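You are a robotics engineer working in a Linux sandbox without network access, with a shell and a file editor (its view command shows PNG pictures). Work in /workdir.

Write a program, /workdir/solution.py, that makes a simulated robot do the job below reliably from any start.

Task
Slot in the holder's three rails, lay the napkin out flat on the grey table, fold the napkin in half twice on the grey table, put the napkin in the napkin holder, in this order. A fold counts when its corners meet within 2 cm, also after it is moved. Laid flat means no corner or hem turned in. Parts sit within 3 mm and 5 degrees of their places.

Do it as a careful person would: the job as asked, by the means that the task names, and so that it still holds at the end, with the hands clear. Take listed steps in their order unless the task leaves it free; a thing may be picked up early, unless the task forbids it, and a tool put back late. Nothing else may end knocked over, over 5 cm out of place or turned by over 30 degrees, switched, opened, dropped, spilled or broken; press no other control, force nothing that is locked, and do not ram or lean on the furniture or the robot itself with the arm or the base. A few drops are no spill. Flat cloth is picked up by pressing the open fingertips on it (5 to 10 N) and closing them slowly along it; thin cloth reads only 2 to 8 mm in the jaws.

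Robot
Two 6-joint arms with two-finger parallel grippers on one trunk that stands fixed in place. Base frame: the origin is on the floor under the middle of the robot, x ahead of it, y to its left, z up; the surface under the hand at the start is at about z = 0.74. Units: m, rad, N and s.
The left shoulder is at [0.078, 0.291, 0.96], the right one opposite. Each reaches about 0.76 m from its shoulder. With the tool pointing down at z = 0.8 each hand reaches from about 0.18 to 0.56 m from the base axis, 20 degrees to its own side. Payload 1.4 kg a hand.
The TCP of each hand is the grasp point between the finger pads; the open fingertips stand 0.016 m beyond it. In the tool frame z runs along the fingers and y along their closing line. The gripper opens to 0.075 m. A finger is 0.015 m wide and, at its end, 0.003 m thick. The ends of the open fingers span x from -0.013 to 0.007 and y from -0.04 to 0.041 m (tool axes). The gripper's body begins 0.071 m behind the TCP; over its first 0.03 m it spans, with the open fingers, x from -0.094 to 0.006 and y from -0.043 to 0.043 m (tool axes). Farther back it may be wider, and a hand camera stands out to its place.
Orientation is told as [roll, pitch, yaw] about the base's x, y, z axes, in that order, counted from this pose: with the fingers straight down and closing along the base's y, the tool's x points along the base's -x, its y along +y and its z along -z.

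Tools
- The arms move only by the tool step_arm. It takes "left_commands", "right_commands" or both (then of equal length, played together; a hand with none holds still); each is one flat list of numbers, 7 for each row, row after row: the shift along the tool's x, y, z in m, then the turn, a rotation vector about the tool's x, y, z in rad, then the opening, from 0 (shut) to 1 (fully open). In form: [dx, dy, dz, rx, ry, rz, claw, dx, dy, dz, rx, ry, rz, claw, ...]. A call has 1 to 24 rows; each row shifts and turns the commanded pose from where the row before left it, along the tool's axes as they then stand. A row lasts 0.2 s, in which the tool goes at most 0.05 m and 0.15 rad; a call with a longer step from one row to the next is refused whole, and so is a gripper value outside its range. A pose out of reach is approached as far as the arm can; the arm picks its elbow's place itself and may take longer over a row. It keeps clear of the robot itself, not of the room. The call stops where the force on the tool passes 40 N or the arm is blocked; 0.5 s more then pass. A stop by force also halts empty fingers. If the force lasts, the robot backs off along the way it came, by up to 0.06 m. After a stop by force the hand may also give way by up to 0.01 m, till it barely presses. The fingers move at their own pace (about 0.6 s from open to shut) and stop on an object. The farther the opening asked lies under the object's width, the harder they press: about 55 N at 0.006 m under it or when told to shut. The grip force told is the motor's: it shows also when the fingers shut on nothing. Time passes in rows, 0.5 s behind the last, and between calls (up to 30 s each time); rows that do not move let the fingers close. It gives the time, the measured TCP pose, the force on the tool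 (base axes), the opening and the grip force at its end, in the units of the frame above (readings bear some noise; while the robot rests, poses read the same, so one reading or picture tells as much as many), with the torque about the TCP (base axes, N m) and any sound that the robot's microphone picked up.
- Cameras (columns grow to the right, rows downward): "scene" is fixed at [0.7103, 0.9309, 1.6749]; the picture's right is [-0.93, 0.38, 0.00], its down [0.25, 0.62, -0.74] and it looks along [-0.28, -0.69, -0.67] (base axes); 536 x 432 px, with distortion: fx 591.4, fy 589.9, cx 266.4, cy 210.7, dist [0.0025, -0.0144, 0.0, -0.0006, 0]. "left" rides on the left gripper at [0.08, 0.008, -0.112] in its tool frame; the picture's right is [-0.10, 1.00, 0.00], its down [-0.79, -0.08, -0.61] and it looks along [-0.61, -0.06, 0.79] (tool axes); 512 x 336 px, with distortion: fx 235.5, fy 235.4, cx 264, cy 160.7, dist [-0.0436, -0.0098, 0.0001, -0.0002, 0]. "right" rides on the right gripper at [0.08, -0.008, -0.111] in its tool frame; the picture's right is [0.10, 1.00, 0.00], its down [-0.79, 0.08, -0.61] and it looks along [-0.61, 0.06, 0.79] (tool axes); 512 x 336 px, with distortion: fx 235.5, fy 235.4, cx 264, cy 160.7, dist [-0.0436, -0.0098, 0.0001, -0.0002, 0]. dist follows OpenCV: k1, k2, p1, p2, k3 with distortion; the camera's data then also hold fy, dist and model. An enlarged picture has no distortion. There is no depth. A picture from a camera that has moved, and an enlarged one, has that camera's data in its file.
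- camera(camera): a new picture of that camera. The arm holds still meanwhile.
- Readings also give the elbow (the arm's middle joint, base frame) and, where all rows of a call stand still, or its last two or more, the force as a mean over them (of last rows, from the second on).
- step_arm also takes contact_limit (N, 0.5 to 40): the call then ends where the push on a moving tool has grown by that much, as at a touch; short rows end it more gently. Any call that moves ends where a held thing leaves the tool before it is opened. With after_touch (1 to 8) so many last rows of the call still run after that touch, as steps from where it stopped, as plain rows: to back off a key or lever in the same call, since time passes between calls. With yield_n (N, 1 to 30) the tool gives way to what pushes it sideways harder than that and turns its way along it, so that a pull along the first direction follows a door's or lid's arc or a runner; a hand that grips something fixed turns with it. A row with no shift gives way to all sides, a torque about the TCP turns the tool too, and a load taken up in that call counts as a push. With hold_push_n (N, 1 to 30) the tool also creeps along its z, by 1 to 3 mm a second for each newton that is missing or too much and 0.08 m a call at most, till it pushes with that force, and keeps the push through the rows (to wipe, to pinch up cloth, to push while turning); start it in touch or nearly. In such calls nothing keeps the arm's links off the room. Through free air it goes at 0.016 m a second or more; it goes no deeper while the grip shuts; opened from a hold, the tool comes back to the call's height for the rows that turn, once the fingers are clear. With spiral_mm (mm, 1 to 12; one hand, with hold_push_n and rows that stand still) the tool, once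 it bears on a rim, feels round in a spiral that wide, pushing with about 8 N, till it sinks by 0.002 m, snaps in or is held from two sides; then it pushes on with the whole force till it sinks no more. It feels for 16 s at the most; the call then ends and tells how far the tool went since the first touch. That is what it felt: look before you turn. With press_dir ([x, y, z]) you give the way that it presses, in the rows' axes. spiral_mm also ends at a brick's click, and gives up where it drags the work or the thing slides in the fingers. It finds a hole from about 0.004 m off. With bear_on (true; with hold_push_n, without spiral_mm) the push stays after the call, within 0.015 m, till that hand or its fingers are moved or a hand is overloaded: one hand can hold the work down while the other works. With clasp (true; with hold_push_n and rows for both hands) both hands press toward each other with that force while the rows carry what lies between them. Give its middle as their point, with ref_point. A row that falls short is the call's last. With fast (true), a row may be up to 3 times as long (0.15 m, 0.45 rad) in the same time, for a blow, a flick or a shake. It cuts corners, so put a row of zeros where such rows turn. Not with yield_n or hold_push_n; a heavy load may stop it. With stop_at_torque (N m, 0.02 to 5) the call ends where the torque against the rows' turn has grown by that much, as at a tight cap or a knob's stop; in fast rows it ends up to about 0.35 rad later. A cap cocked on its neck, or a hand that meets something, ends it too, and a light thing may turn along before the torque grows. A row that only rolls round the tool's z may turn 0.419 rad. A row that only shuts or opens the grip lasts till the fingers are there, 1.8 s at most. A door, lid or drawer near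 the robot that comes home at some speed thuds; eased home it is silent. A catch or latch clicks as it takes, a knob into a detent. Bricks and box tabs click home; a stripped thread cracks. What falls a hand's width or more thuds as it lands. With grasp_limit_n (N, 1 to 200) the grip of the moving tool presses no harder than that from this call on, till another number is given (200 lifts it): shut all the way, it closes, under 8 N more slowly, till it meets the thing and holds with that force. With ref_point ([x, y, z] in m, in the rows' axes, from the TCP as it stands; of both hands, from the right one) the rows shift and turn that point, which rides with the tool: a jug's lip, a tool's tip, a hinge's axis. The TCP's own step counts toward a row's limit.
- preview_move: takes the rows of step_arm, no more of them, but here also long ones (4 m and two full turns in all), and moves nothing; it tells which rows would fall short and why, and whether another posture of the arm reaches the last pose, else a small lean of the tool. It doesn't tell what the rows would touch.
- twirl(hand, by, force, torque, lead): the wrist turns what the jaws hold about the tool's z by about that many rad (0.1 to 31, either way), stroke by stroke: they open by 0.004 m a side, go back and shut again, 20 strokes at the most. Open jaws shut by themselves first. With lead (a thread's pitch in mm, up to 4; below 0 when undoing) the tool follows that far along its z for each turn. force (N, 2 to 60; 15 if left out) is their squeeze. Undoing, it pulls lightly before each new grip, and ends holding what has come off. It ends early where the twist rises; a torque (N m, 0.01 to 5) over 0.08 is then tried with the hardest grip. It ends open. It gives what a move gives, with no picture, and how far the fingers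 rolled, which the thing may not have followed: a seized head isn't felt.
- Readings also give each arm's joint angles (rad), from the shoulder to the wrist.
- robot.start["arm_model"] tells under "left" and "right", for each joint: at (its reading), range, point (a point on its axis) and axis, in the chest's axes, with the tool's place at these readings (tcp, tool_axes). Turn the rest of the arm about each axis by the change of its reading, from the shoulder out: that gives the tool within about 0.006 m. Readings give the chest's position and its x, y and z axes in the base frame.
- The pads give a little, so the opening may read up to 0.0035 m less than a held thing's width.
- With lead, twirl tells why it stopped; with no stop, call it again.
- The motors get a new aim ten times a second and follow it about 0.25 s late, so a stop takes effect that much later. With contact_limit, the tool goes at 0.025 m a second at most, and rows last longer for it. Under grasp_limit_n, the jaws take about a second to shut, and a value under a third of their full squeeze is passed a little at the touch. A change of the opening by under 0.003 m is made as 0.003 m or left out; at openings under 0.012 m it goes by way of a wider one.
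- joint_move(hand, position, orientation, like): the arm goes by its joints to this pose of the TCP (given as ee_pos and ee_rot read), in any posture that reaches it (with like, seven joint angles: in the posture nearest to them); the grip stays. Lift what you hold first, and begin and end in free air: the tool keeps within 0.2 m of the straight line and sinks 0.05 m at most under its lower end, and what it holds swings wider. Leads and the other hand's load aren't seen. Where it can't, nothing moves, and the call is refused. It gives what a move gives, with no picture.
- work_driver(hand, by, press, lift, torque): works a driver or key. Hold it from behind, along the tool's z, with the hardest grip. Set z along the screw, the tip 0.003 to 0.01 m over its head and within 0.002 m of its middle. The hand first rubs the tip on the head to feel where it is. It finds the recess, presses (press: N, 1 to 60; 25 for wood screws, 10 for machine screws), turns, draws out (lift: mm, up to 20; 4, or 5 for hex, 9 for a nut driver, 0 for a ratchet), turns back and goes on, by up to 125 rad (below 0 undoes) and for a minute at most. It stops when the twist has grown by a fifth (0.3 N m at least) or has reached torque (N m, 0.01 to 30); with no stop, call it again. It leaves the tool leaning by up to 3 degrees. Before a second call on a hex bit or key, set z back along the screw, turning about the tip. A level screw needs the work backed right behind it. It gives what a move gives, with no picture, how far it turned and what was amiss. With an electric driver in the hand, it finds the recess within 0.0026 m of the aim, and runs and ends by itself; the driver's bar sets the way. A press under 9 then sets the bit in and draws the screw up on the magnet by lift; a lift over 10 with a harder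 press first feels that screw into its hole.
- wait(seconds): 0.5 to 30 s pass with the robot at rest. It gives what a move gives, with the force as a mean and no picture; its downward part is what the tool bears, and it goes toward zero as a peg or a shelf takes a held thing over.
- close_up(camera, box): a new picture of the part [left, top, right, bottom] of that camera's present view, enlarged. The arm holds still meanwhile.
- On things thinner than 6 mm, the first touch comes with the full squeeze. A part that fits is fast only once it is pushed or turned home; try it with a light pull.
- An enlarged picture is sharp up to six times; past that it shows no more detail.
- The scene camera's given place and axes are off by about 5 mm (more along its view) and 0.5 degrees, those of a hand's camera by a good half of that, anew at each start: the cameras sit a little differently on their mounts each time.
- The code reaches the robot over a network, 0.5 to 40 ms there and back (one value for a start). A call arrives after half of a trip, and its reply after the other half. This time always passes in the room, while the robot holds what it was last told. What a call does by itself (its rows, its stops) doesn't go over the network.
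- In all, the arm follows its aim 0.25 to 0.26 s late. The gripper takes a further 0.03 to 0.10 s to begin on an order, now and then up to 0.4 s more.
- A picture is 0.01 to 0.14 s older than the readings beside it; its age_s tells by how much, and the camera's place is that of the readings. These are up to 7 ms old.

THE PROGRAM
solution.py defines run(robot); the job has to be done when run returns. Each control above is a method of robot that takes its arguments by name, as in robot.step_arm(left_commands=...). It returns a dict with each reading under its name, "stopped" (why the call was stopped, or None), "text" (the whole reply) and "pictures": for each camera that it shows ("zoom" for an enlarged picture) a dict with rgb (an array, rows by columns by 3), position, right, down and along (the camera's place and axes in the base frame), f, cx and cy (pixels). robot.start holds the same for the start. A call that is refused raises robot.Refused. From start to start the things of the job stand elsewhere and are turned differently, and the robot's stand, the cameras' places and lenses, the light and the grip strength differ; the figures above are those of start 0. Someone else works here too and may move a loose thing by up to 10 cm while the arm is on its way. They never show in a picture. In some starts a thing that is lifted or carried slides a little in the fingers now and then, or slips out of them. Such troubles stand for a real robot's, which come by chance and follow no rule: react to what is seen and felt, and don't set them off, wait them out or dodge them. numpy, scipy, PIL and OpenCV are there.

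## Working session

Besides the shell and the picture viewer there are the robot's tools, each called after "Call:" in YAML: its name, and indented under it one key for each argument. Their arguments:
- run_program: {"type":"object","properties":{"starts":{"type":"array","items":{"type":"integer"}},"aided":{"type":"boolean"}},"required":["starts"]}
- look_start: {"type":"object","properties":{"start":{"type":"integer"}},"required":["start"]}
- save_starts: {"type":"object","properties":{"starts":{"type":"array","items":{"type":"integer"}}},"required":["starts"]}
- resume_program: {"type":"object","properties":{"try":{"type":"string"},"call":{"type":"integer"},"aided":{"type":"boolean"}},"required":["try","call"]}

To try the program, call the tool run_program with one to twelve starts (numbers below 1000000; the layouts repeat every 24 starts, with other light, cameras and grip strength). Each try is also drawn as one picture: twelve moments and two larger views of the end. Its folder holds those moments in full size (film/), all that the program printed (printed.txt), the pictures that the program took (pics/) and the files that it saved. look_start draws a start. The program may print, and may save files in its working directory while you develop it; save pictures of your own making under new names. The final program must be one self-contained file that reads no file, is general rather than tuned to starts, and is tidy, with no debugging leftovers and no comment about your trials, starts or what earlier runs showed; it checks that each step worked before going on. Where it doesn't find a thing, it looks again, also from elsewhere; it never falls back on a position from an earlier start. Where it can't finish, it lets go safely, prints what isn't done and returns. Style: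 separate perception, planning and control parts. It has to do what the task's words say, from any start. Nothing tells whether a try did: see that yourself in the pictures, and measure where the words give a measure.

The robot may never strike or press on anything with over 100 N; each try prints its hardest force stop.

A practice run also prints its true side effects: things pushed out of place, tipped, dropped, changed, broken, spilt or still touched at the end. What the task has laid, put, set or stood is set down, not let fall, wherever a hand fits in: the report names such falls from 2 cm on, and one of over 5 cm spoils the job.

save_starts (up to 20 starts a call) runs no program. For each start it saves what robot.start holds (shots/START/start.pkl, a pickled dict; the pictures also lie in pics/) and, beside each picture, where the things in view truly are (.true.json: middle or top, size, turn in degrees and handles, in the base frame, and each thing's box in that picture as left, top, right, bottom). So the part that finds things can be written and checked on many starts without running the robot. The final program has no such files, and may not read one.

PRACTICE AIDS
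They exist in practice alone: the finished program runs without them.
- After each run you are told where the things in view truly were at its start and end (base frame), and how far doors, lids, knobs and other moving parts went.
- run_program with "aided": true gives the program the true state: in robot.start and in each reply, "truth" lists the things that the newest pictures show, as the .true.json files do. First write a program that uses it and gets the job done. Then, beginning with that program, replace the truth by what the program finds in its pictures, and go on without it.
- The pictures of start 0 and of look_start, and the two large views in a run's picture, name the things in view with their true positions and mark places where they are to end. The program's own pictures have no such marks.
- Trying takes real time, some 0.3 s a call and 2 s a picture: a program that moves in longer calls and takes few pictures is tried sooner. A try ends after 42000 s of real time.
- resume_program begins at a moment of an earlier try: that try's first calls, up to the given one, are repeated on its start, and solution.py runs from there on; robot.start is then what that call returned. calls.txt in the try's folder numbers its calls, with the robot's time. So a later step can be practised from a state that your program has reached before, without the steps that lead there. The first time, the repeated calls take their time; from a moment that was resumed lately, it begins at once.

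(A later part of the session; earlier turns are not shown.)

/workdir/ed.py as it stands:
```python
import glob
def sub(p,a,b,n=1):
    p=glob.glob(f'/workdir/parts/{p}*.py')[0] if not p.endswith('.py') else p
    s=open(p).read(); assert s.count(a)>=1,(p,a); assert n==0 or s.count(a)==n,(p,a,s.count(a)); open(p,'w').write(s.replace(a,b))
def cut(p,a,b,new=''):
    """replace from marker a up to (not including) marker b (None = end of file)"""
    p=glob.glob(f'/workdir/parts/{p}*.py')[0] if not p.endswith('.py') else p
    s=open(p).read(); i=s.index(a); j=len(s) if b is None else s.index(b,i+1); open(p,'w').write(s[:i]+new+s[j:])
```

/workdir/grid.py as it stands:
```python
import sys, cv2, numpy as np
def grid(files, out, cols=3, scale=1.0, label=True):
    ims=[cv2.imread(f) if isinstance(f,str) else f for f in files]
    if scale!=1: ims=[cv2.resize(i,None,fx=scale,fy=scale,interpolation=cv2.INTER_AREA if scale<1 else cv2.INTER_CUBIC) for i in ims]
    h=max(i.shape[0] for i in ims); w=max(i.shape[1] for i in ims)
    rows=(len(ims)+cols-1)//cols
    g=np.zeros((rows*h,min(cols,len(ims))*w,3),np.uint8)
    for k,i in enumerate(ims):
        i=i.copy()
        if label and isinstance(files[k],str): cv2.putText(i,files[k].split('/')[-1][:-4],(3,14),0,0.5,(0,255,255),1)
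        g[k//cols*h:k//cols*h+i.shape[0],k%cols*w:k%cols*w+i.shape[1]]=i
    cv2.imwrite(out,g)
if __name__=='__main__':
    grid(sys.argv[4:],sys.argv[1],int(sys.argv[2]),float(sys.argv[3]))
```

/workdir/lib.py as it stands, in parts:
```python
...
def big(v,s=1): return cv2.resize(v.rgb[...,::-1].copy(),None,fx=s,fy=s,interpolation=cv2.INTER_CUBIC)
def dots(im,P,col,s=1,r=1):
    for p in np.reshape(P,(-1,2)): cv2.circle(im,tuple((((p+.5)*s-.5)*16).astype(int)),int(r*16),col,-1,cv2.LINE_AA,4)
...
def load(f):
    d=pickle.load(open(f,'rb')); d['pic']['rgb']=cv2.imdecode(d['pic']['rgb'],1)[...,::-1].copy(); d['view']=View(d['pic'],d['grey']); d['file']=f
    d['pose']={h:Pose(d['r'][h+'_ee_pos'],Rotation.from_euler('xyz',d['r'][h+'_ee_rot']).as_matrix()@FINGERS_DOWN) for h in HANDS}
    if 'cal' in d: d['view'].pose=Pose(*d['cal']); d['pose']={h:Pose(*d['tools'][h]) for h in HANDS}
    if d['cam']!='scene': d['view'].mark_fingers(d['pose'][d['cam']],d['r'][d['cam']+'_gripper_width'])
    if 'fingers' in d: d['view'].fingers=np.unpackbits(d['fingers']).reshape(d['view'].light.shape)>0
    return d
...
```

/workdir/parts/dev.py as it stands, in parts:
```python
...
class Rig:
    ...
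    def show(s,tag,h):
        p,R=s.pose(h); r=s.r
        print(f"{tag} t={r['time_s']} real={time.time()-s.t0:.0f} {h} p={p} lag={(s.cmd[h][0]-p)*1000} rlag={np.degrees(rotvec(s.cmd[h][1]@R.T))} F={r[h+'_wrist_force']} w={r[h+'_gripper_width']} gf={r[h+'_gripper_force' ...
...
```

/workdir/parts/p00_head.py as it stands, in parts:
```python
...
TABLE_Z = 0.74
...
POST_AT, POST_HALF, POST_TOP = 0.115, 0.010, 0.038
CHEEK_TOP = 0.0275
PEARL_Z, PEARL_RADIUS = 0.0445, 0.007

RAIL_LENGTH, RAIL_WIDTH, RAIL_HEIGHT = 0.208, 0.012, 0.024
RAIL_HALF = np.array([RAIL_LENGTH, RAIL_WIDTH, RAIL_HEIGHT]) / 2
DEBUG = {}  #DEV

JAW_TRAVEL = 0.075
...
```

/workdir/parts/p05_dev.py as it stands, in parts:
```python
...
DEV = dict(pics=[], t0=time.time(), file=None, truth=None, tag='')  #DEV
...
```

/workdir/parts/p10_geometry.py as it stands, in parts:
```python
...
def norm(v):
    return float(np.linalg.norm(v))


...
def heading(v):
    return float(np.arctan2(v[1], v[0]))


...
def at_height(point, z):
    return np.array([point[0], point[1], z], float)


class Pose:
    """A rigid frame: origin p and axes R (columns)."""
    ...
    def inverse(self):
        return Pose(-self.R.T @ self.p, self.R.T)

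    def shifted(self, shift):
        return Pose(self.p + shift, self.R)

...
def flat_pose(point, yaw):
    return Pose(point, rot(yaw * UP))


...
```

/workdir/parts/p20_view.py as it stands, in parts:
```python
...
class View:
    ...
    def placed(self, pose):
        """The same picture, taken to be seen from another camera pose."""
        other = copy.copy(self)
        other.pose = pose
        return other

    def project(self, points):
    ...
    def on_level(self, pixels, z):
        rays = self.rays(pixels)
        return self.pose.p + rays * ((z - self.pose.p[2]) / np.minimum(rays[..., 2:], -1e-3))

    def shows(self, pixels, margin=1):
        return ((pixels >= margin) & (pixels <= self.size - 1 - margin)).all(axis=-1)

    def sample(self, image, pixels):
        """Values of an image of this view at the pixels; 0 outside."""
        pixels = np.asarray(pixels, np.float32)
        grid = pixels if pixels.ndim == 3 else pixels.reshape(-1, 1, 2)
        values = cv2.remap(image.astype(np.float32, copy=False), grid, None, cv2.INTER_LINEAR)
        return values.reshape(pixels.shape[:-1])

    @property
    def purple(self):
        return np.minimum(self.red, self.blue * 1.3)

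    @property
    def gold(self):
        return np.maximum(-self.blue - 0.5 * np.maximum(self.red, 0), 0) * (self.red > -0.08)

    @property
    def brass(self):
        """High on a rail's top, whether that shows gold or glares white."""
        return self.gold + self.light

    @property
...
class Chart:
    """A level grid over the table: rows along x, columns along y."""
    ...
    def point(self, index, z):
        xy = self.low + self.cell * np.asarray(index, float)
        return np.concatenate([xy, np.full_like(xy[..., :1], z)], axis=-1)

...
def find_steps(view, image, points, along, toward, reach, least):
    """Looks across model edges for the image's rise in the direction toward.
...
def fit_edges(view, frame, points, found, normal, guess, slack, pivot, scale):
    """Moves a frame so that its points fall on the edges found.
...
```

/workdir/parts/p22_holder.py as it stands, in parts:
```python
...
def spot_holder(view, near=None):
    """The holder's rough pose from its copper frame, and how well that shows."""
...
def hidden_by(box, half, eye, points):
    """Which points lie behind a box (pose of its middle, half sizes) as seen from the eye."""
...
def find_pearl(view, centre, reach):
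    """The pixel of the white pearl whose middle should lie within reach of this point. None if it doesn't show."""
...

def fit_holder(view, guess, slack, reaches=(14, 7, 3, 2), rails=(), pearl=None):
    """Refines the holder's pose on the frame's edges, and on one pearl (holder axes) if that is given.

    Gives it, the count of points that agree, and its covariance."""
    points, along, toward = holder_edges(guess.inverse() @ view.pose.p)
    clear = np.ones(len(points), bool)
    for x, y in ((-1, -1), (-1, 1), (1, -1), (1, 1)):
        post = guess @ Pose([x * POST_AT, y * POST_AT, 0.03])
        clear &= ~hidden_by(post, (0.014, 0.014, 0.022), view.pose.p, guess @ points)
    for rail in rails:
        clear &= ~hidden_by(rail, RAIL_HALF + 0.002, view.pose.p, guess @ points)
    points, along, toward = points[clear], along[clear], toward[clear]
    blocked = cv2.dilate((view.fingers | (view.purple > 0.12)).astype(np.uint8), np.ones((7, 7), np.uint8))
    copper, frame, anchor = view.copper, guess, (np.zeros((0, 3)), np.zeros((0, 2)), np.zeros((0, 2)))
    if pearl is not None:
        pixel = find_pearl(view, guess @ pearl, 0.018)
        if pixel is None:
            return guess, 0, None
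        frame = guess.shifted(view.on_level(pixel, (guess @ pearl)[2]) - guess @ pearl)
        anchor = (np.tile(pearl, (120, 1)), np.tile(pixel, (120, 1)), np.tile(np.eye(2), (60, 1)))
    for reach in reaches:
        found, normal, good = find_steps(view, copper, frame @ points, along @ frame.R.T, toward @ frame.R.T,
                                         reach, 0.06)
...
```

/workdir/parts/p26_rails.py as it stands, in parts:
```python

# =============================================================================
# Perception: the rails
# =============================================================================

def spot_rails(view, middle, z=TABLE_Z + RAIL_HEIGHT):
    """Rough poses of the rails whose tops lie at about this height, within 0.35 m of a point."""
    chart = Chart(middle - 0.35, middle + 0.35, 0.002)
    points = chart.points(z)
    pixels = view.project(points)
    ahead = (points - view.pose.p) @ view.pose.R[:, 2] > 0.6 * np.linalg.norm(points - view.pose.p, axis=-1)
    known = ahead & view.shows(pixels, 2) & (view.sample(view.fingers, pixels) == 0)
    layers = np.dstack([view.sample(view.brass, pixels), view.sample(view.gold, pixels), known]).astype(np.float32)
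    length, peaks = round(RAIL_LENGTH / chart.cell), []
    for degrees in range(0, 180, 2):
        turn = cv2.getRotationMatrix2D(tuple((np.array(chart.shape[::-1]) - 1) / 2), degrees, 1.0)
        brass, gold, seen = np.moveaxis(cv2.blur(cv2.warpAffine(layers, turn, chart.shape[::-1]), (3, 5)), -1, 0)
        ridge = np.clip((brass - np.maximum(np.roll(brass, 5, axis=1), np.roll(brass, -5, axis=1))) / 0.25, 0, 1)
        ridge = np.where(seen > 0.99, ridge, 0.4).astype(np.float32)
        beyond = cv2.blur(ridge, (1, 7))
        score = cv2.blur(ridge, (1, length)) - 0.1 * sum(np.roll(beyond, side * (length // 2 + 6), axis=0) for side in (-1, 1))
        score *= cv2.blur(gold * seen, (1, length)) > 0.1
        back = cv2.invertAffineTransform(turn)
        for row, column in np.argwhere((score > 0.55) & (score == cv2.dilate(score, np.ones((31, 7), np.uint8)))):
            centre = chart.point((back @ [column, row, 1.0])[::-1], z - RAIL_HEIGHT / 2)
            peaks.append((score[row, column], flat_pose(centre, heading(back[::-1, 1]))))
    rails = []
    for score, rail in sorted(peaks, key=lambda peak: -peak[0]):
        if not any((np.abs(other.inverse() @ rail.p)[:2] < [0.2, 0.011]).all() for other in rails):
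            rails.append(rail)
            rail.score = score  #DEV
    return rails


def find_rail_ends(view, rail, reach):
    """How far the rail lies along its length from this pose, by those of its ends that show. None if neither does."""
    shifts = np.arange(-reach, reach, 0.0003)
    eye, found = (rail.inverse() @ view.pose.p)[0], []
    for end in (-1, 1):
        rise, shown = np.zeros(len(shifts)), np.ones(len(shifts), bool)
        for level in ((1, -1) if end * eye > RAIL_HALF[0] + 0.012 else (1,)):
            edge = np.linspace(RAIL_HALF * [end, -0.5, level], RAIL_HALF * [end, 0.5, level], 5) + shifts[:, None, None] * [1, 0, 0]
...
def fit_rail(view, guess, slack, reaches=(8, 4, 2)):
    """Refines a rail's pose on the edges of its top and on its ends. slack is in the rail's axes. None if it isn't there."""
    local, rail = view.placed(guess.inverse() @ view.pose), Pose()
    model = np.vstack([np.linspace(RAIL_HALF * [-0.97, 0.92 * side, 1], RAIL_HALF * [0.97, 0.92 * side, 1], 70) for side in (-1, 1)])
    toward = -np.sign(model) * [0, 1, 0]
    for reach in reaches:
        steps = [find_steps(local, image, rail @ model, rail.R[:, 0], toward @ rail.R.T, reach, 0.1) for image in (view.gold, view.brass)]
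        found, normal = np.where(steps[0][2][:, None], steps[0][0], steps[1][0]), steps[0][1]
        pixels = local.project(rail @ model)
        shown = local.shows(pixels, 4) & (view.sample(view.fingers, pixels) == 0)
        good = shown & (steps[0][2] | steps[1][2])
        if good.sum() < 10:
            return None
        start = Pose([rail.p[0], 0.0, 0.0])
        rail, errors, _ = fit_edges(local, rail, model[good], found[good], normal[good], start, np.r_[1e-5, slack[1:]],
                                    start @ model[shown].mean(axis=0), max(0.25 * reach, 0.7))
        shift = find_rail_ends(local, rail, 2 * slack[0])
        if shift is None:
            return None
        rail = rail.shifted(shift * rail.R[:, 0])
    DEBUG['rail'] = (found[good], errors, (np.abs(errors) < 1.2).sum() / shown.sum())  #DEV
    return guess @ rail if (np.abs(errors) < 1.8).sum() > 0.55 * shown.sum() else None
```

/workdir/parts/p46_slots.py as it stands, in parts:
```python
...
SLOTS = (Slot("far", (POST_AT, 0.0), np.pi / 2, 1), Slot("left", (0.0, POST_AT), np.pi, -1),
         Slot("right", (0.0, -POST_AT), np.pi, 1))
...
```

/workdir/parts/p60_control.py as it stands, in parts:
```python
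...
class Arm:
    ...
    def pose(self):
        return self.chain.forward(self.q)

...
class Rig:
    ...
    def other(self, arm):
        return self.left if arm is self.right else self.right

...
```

View /workdir/view/a.png

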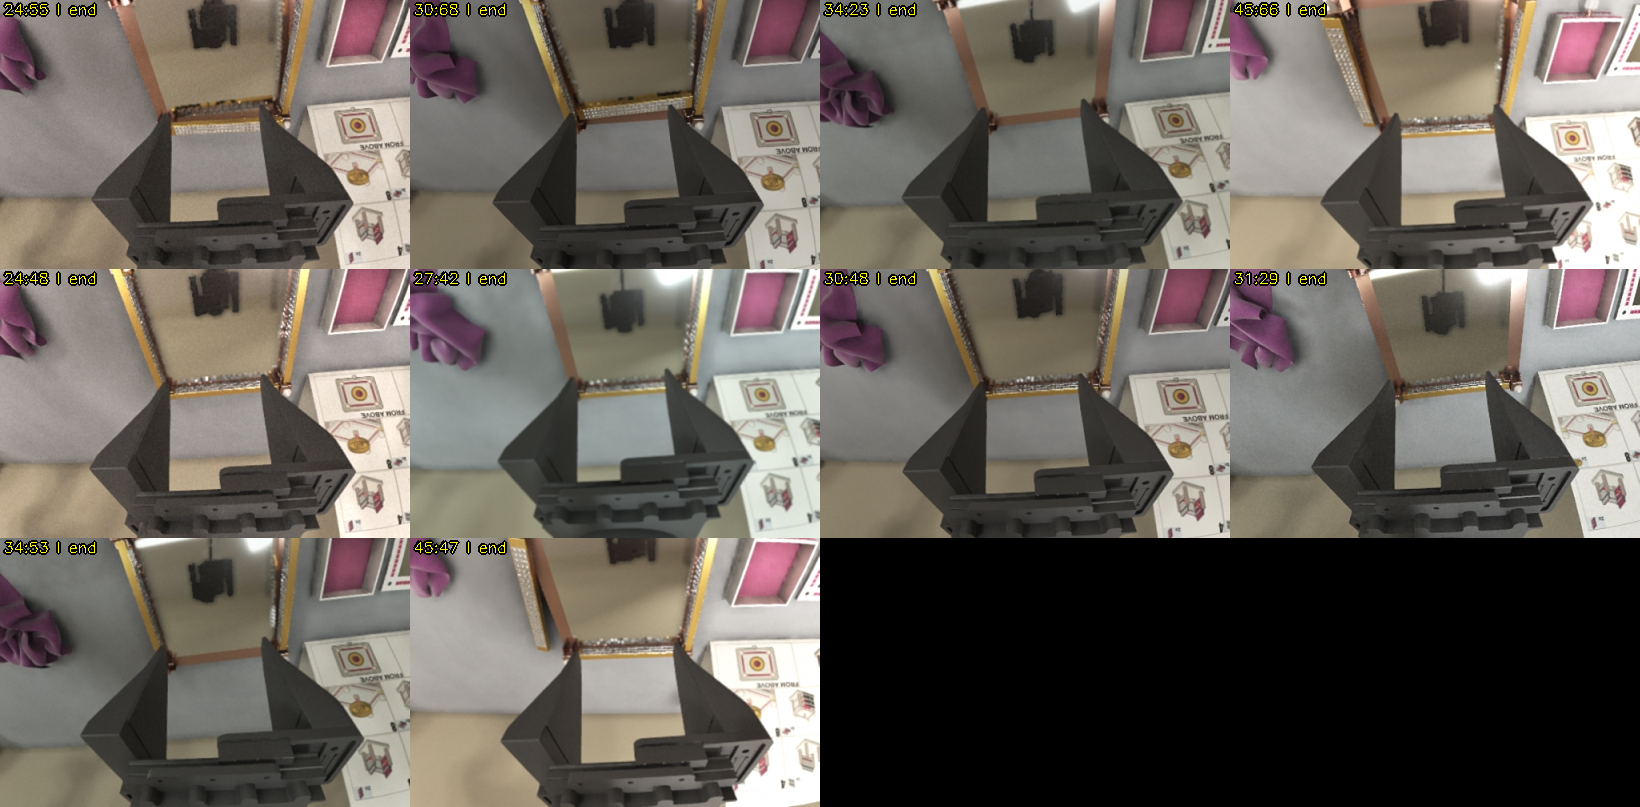

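```bash
cd /workdir && python3 - <<'E'
from ed import *
sub('p22','''def fit_holder(view, guess, slack, reaches=(14, 7, 3, 2), rails=(), pearl=None):
    """Refines the holder's pose on the frame's edges, and on one pearl (holder axes) if that is given.
''','''def fit_holder(view, guess, slack, reaches=(14, 7, 3, 2), rails=(), pearls=()):
    """Refines the holder's pose on the frame's edges, and on these pearls (holder axes), of which one must show.
''')
cut('p22','    if pearl is not None:','    for reach in reaches:','''    if len(pearls):
        pixels = [find_pearl(view, guess @ pearl, 0.018) for pearl in pearls]
        shown = [(pearl, pixel) for pearl, pixel in zip(pearls, pixels) if pixel is not None]
        if not shown:
            return guess, 0, None
        frame = guess.shifted(np.median([view.on_level(pixel, (guess @ pearl)[2]) - guess @ pearl for pearl, pixel in shown], axis=0))
        anchor = [np.repeat(column, 120 // len(shown), axis=0) for column in zip(*shown)] + [np.tile(np.eye(2), (60, 1))]
        DEBUG['pearls'] = shown  #DEV
''')
sub('p22','''    for x, y in ((-1, -1), (-1, 1), (1, -1), (1, 1)):
        post = guess @ Pose([x * POST_AT, y * POST_AT, 0.03])
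        clear &= ~hidden_by(post, (0.014, 0.014, 0.022), view.pose.p, guess @ points)''','''    for pearl in PEARLS:
        clear &= ~hidden_by(guess @ Pose(at_height(pearl, 0.03)), (0.014, 0.014, 0.022), view.pose.p, guess @ points)''')
sub('p00','PEARL_Z, PEARL_RADIUS = 0.0445, 0.007\n','PEARL_Z, PEARL_RADIUS = 0.0445, 0.007\nPEARLS = np.array([[x, y, PEARL_Z] for x in (-POST_AT, POST_AT) for y in (-POST_AT, POST_AT)])\n')
sub('p00','''RAIL_HALF = np.array([RAIL_LENGTH, RAIL_WIDTH, RAIL_HEIGHT]) / 2
''','''RAIL_HALF = np.array([RAIL_LENGTH, RAIL_WIDTH, RAIL_HEIGHT]) / 2
LYING_HALF = RAIL_HALF[[0, 2, 1]]
''')
sub('p20','''    @property
    def copper(self):''','''    @property
    def glitter(self):
        return cv2.GaussianBlur(np.abs(self.light - cv2.GaussianBlur(self.light, (0, 0), 1.6)), (0, 0), 1.2)

    @property
    def copper(self):''')
open('parts/p26_rails.py','w').write('''

# =============================================================================
# Perception: the rails
# =============================================================================

def standing_score(layers, cell):
    """How well each point of a plan is the middle of a rail's gold top that runs along the rows."""
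    brass, gold, _, seen = layers
    length, aside = round(RAIL_LENGTH / cell), round(0.01 / cell)
    ridge = np.clip((brass - np.maximum(np.roll(brass, aside, axis=1), np.roll(brass, -aside, axis=1))) / 0.25, 0, 1)
    ridge = np.where(seen > 0.99, ridge, 0.4).astype(np.float32)
    beyond = cv2.blur(ridge, (1, 7))
    score = cv2.blur(ridge, (1, length)) - 0.1 * sum(np.roll(beyond, side * (length // 2 + 6), axis=0) for side in (-1, 1))
    return score * (cv2.blur(gold * seen, (1, length)) > 0.1)


def lying_score(layers, cell):
    """The same for a rail on its side: a band of stones with a gold cap at each end."""
    _, gold, glitter, seen = layers
    band, cap = round(0.18 / cell), round(0.098 / cell)
    stones = cv2.erode(np.clip(glitter / 0.04, 0, 1) * (gold < 0.3), np.ones((1, 5), np.uint8)).astype(np.float32)
    stones, caps = np.where(seen > 0.99, stones, 0.5), np.where(seen > 0.99, np.clip(cv2.blur(gold, (7, 1)) / 0.5, 0, 1), 0.4)
    return cv2.blur(stones, (1, band)) * np.sqrt(np.roll(caps, cap, axis=0) * np.roll(caps, -cap, axis=0))


def spot_rails(view, middle, floor, half=RAIL_HALF):
    """Rough poses of the rails that stand (or, with LYING_HALF, lie) on a floor, within 0.35 m of a point."""
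    chart = Chart(middle - 0.35, middle + 0.35, 0.002)
    points = chart.points(floor + 2 * half[2])
    pixels = view.project(points)
    ahead = (points - view.pose.p) @ view.pose.R[:, 2] > 0.6 * np.linalg.norm(points - view.pose.p, axis=-1)
    known = ahead & view.shows(pixels, 2) & (view.sample(view.fingers, pixels) == 0)
    layers = np.dstack([view.sample(image, pixels) for image in (view.brass, view.gold, view.glitter)] + [known])
    peaks = []
    for degrees in range(0, 180, 2):
        turn = cv2.getRotationMatrix2D(tuple((np.array(chart.shape[::-1]) - 1) / 2), degrees, 1.0)
        turned = np.moveaxis(cv2.blur(cv2.warpAffine(layers, turn, chart.shape[::-1]), (3, 5)), -1, 0)
        score = (standing_score if half is RAIL_HALF else lying_score)(turned, chart.cell)
        back = cv2.invertAffineTransform(turn)
        for row, column in np.argwhere((score > 0.55) & (score == cv2.dilate(score, np.ones((31, 7), np.uint8)))):
            centre = chart.point((back @ [column, row, 1.0])[::-1], floor + half[2])
            peaks.append((score[row, column], flat_pose(centre, heading(back[::-1, 1]))))
    rails = []
    for score, rail in sorted(peaks, key=lambda peak: -peak[0]):
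        if not any((np.abs(other.inverse() @ rail.p)[:2] < [0.2, 1.8 * half[1]]).all() for other in rails):
            rails.append(rail)
            rail.score = score  #DEV
    return rails


def find_rail_ends(view, rail, half, reach):
    """How far the rail lies along its length from this pose, by those of its ends that show. None if neither does."""
    shifts = np.arange(-reach, reach, 0.0003)
    eye, found = (rail.inverse() @ view.pose.p)[0], []
    for end in (-1, 1):
        rise, shown = np.zeros(len(shifts)), np.ones(len(shifts), bool)
        for level in ((1, -1) if end * eye > half[0] + 0.012 else (1,)):
            edge = np.linspace(half * [end, -0.5, level], half * [end, 0.5, level], 5) + shifts[:, None, None] * [1, 0, 0]
            pixels = view.project(rail @ edge)
            inward = view.project(rail @ (edge - [end * 1e-3, 0, 0])) - pixels
            inward /= np.linalg.norm(inward, axis=-1, keepdims=True)
            rise += np.max([sum(sign * view.sample(image, pixels + sign * step * inward).mean(axis=1)
                                for sign in (1, -1) for step in (1.0, 2.0, 3.0)) / 3
                            for image in (view.gold, 0.4 * view.brass)], axis=0)
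            shown &= (view.shows(pixels, 4) & (view.sample(view.fingers, pixels) == 0)).all(axis=1)
        best = (rise * shown).argmax()
        if rise[best] > 0.14 and 2 < best < len(shifts) - 3 and shown[best - 3:best + 4].all():
            found.append((rise[best], shifts[best]))
    if len(found) == 2 and abs(found[0][1] - found[1][1]) < 0.008:
        return (found[0][1] + found[1][1]) / 2
    return max(found)[1] if found else None


def find_rail_edges(view, rail, half, reach):
    """Points on the long edges of a rail's top, the pixels found for them, their normals, which show and which count."""
    model = np.vstack([np.linspace(half * [-0.97, 0.92 * side, 1], half * [0.97, 0.92 * side, 1], 70) for side in (-1, 1)])
    toward = -np.sign(model) * [0, 1, 0] @ rail.R.T
    gold, brass = (find_steps(view, image, rail @ model, rail.R[:, 0], toward, reach, 0.1) for image in (view.gold, view.brass))
    pixels = view.project(rail @ model)
    shown = view.shows(pixels, 4) & (view.sample(view.fingers, pixels) == 0)
    return model, np.where(gold[2][:, None], gold[0], brass[0]), gold[1], shown, shown & (gold[2] | brass[2])


def fit_rail(view, guess, slack, half=RAIL_HALF, reaches=(8, 4, 2)):
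    """Refines a rail's pose on the edges of its top and on its ends. slack is in the rail's axes. None if it isn't there."""
    local, rail = view.placed(guess.inverse() @ view.pose), Pose()
    for reach in reaches:
        model, found, normal, shown, good = find_rail_edges(local, rail, half, reach)
        if good.sum() < 10:
            return None
        start = Pose([rail.p[0], 0.0, 0.0])
        rail, errors, _ = fit_edges(local, rail, model[good], found[good], normal[good], start, np.r_[1e-5, slack[1:]],
                                    start @ model[shown].mean(axis=0), max(0.25 * reach, 0.7))
        shift = find_rail_ends(local, rail, half, 2 * slack[0])
        if shift is None:
            return None
        rail = rail.shifted(shift * rail.R[:, 0])
    DEBUG['rail'] = (found[good], errors, (np.abs(errors) < 1.8).sum() / shown.sum())  #DEV
    return guess @ rail if (np.abs(errors) < 1.8).sum() > 0.55 * shown.sum() else None


def rail_offsets(view, rail):
    """How far aside each half of a rail shows from this pose, in metres. nan for a half that doesn't show there."""
    model, found, normal, shown, good = find_rail_edges(view, rail, RAIL_HALF, 3)
    aside = (rail.inverse() @ view.on_level(found, (rail @ model)[0, 2]) - model)[:, 1]
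    middles, both = aside.reshape(2, -1).mean(axis=0), good.reshape(2, -1).all(axis=0)
    both &= np.abs(np.subtract(*aside.reshape(2, -1))) < 0.004
    return np.array([np.median(middles[half][both[half]]) if both[half].sum() >= 10 else np.nan
                     for half in (slice(0, 35), slice(35, 70))])
''')
E
cat > t9.py <<'E'
from lib import *
os.system('rm -f view/a.png'); ims=[]
for f in sorted(sum([glob.glob('runs/'+g+'/rec/*.pkl') for g in sys.argv[1].split(',')],[])):
    d=pickle.load(open(f,'rb'))
    if d['tag'] not in sys.argv[2].split(',') or d['cam']!='left': continue
    d=load(f); v=d['view']; im=big(v,1); H,sc=spot_holder(v); out=''
    h,ag,_=fit_holder(v,H,np.r_[[.02]*3,[.08]*3],rails=[H@s.place for s in SLOTS],pearls=PEARLS)
    if ag: 
        out=f"ag{ag} p{len(DEBUG['pearls'])} "+' '.join(str((rail_offsets(v,h@s.place)*1000).round(1)) for s in SLOTS); dots(im,[p for _,p in DEBUG['pearls']],(0,0,255),1,1.5)
    T=[x for x in d['truth'] or [] if 'rail' in x['name']]
    for half,col,fl in ((LYING_HALF,(0,255,0),TABLE_Z),(RAIL_HALF,(255,0,0),TABLE_Z+.013)):
        for r in spot_rails(v,H.p,fl,half):
            DEBUG['rail']=(0,0,0); p=fit_rail(v,r,np.r_[.015,.01,.002,.005,.005,.05],half)
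            out+=f" | {'L' if half is LYING_HALF else 'S'} {r.score:.2f} a{DEBUG['rail'][2]:.2f} {(H.inverse()@r.p)[:2].round(3)}"
            dots(im,v.project(r@np.linspace(half*[-1,0,1],half*[1,0,1],20)),col if p is not None else (0,0,255),1,1)
    print(f[5:],out,'\n     T',[((H.inverse()@x['centre'])*1000).round().astype(int).tolist()+[x['tilt']] for x in T]); ims.append(im[:220])
grid(ims,'view/a.png',3)
E
python3 t9.py '02[23]_*' end
```

```text
022_start24/rec/055.pkl ag89 p1 [4.8 2.1] [-0.9  nan] [nan nan] | S 0.80 a1.00 [-0.006  0.12 ] 
     T [[-157, -8, 6, 90], [5, 113, 35, 8], [118, 4, 39, 90]]
022_start30/rec/068.pkl ag58 p1 [nan nan] [-2.5  nan] [nan 4.7] | L 0.60 a0.53 [ 0.082 -0.001] | S 0.81 a1.00 [-0.016  0.114] | S 0.77 a0.00 [-0.044 -0.118] | S 0.56 a0.00 [-0.114 -0.107] 
     T [[-2, -113, 30, 6], [-6, 110, 35, 8], [84, 0, 14, 90]]
022_start34/rec/023.pkl ag82 p1 [nan nan] [nan nan] [nan nan] 
     T [[-241, -41, 12, 0], [-201, -5, 12, 0], [-165, -120, 6, 90]]
022_start45/rec/066.pkl ag67 p1 [nan nan] [ nan -1.4] [nan nan] | L 0.61 a0.68 [-0.009 -0.136] | L 0.55 a0.30 [0.076 0.035] | S 0.75 a0.00 [-0.076  0.117] | S 0.64 a0.00 [0.087 0.043] | S 0.56 a0.00 [0.04 0.11] 
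     T [[-17, -128, 21, 90], [-36, 119, 35, 8], [90, 16, 20, 0]]
023_start24/rec/048.pkl ag93 p1 [-1.7 -2.4] [0.3 0.4] [-0.2 -1.1] | L 0.64 a0.25 [0.108 0.029] | L 0.56 a0.24 [ 0.04  -0.104] | S 0.81 a1.00 [-0.008  0.112] | S 0.79 a0.00 [-0.03  -0.116] | S 0.75 a0.00 [0.112 0.014] | S 0.57 a0.00 [0.126 0.109] 
     T [[5, -118, 20, 0], [3, 112, 20, 0], [118, -4, 20, 0]]
023_start27/rec/042.pkl ag82 p1 [-2.9 -3.8] [1.4 0.9] [nan nan] | S 0.81 a0.00 [-0.002  0.114] | S 0.65 a0.00 [0.116 0.02 ] 
     T [[9, 114, 20, 0], [-249, 11, 6, 90], [125, 0, 20, 0]]
023_start30/rec/048.pkl ag89 p1 [-2.4 -3.7] [-0.2 -1.1] [ 0.3 -0.8] | L 0.62 a0.30 [0.109 0.027] | L 0.61 a0.22 [ 0.041 -0.106] | S 0.79 a1.00 [-0.004  0.112] | S 0.78 a0.00 [-0.03  -0.116] | S 0.75 a0.00 [0.114 0.018] 
     T [[6, -112, 20, 0], [6, 118, 20, 0], [121, 3, 20, 0]]
023_start31/rec/029.pkl ag81 p1 [-2.5 -4. ] [nan nan] [nan nan] | S 0.63 a0.00 [0.108 0.008] 
     T [[-249, -48, 12, 0], [-216, -26, 12, 0], [102, -10, 20, 0]]
023_start34/rec/053.pkl  | S 0.77 a0.00 [0.03  0.115] | S 0.76 a0.00 [-0.048 -0.116] 
     T [[-241, -41, 12, 0], [8, -121, 20, 0], [5, 104, 35, 8]]
023_start45/rec/047.pkl  | L 0.64 a0.23 [0.111 0.026] | S 0.78 a0.00 [-0.006  0.116] | S 0.69 a0.00 [ 0.113 -0.026] 
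     T [[12, -142, 11, 98], [5, 124, 20, 0], [119, 10, 20, 0]]
```

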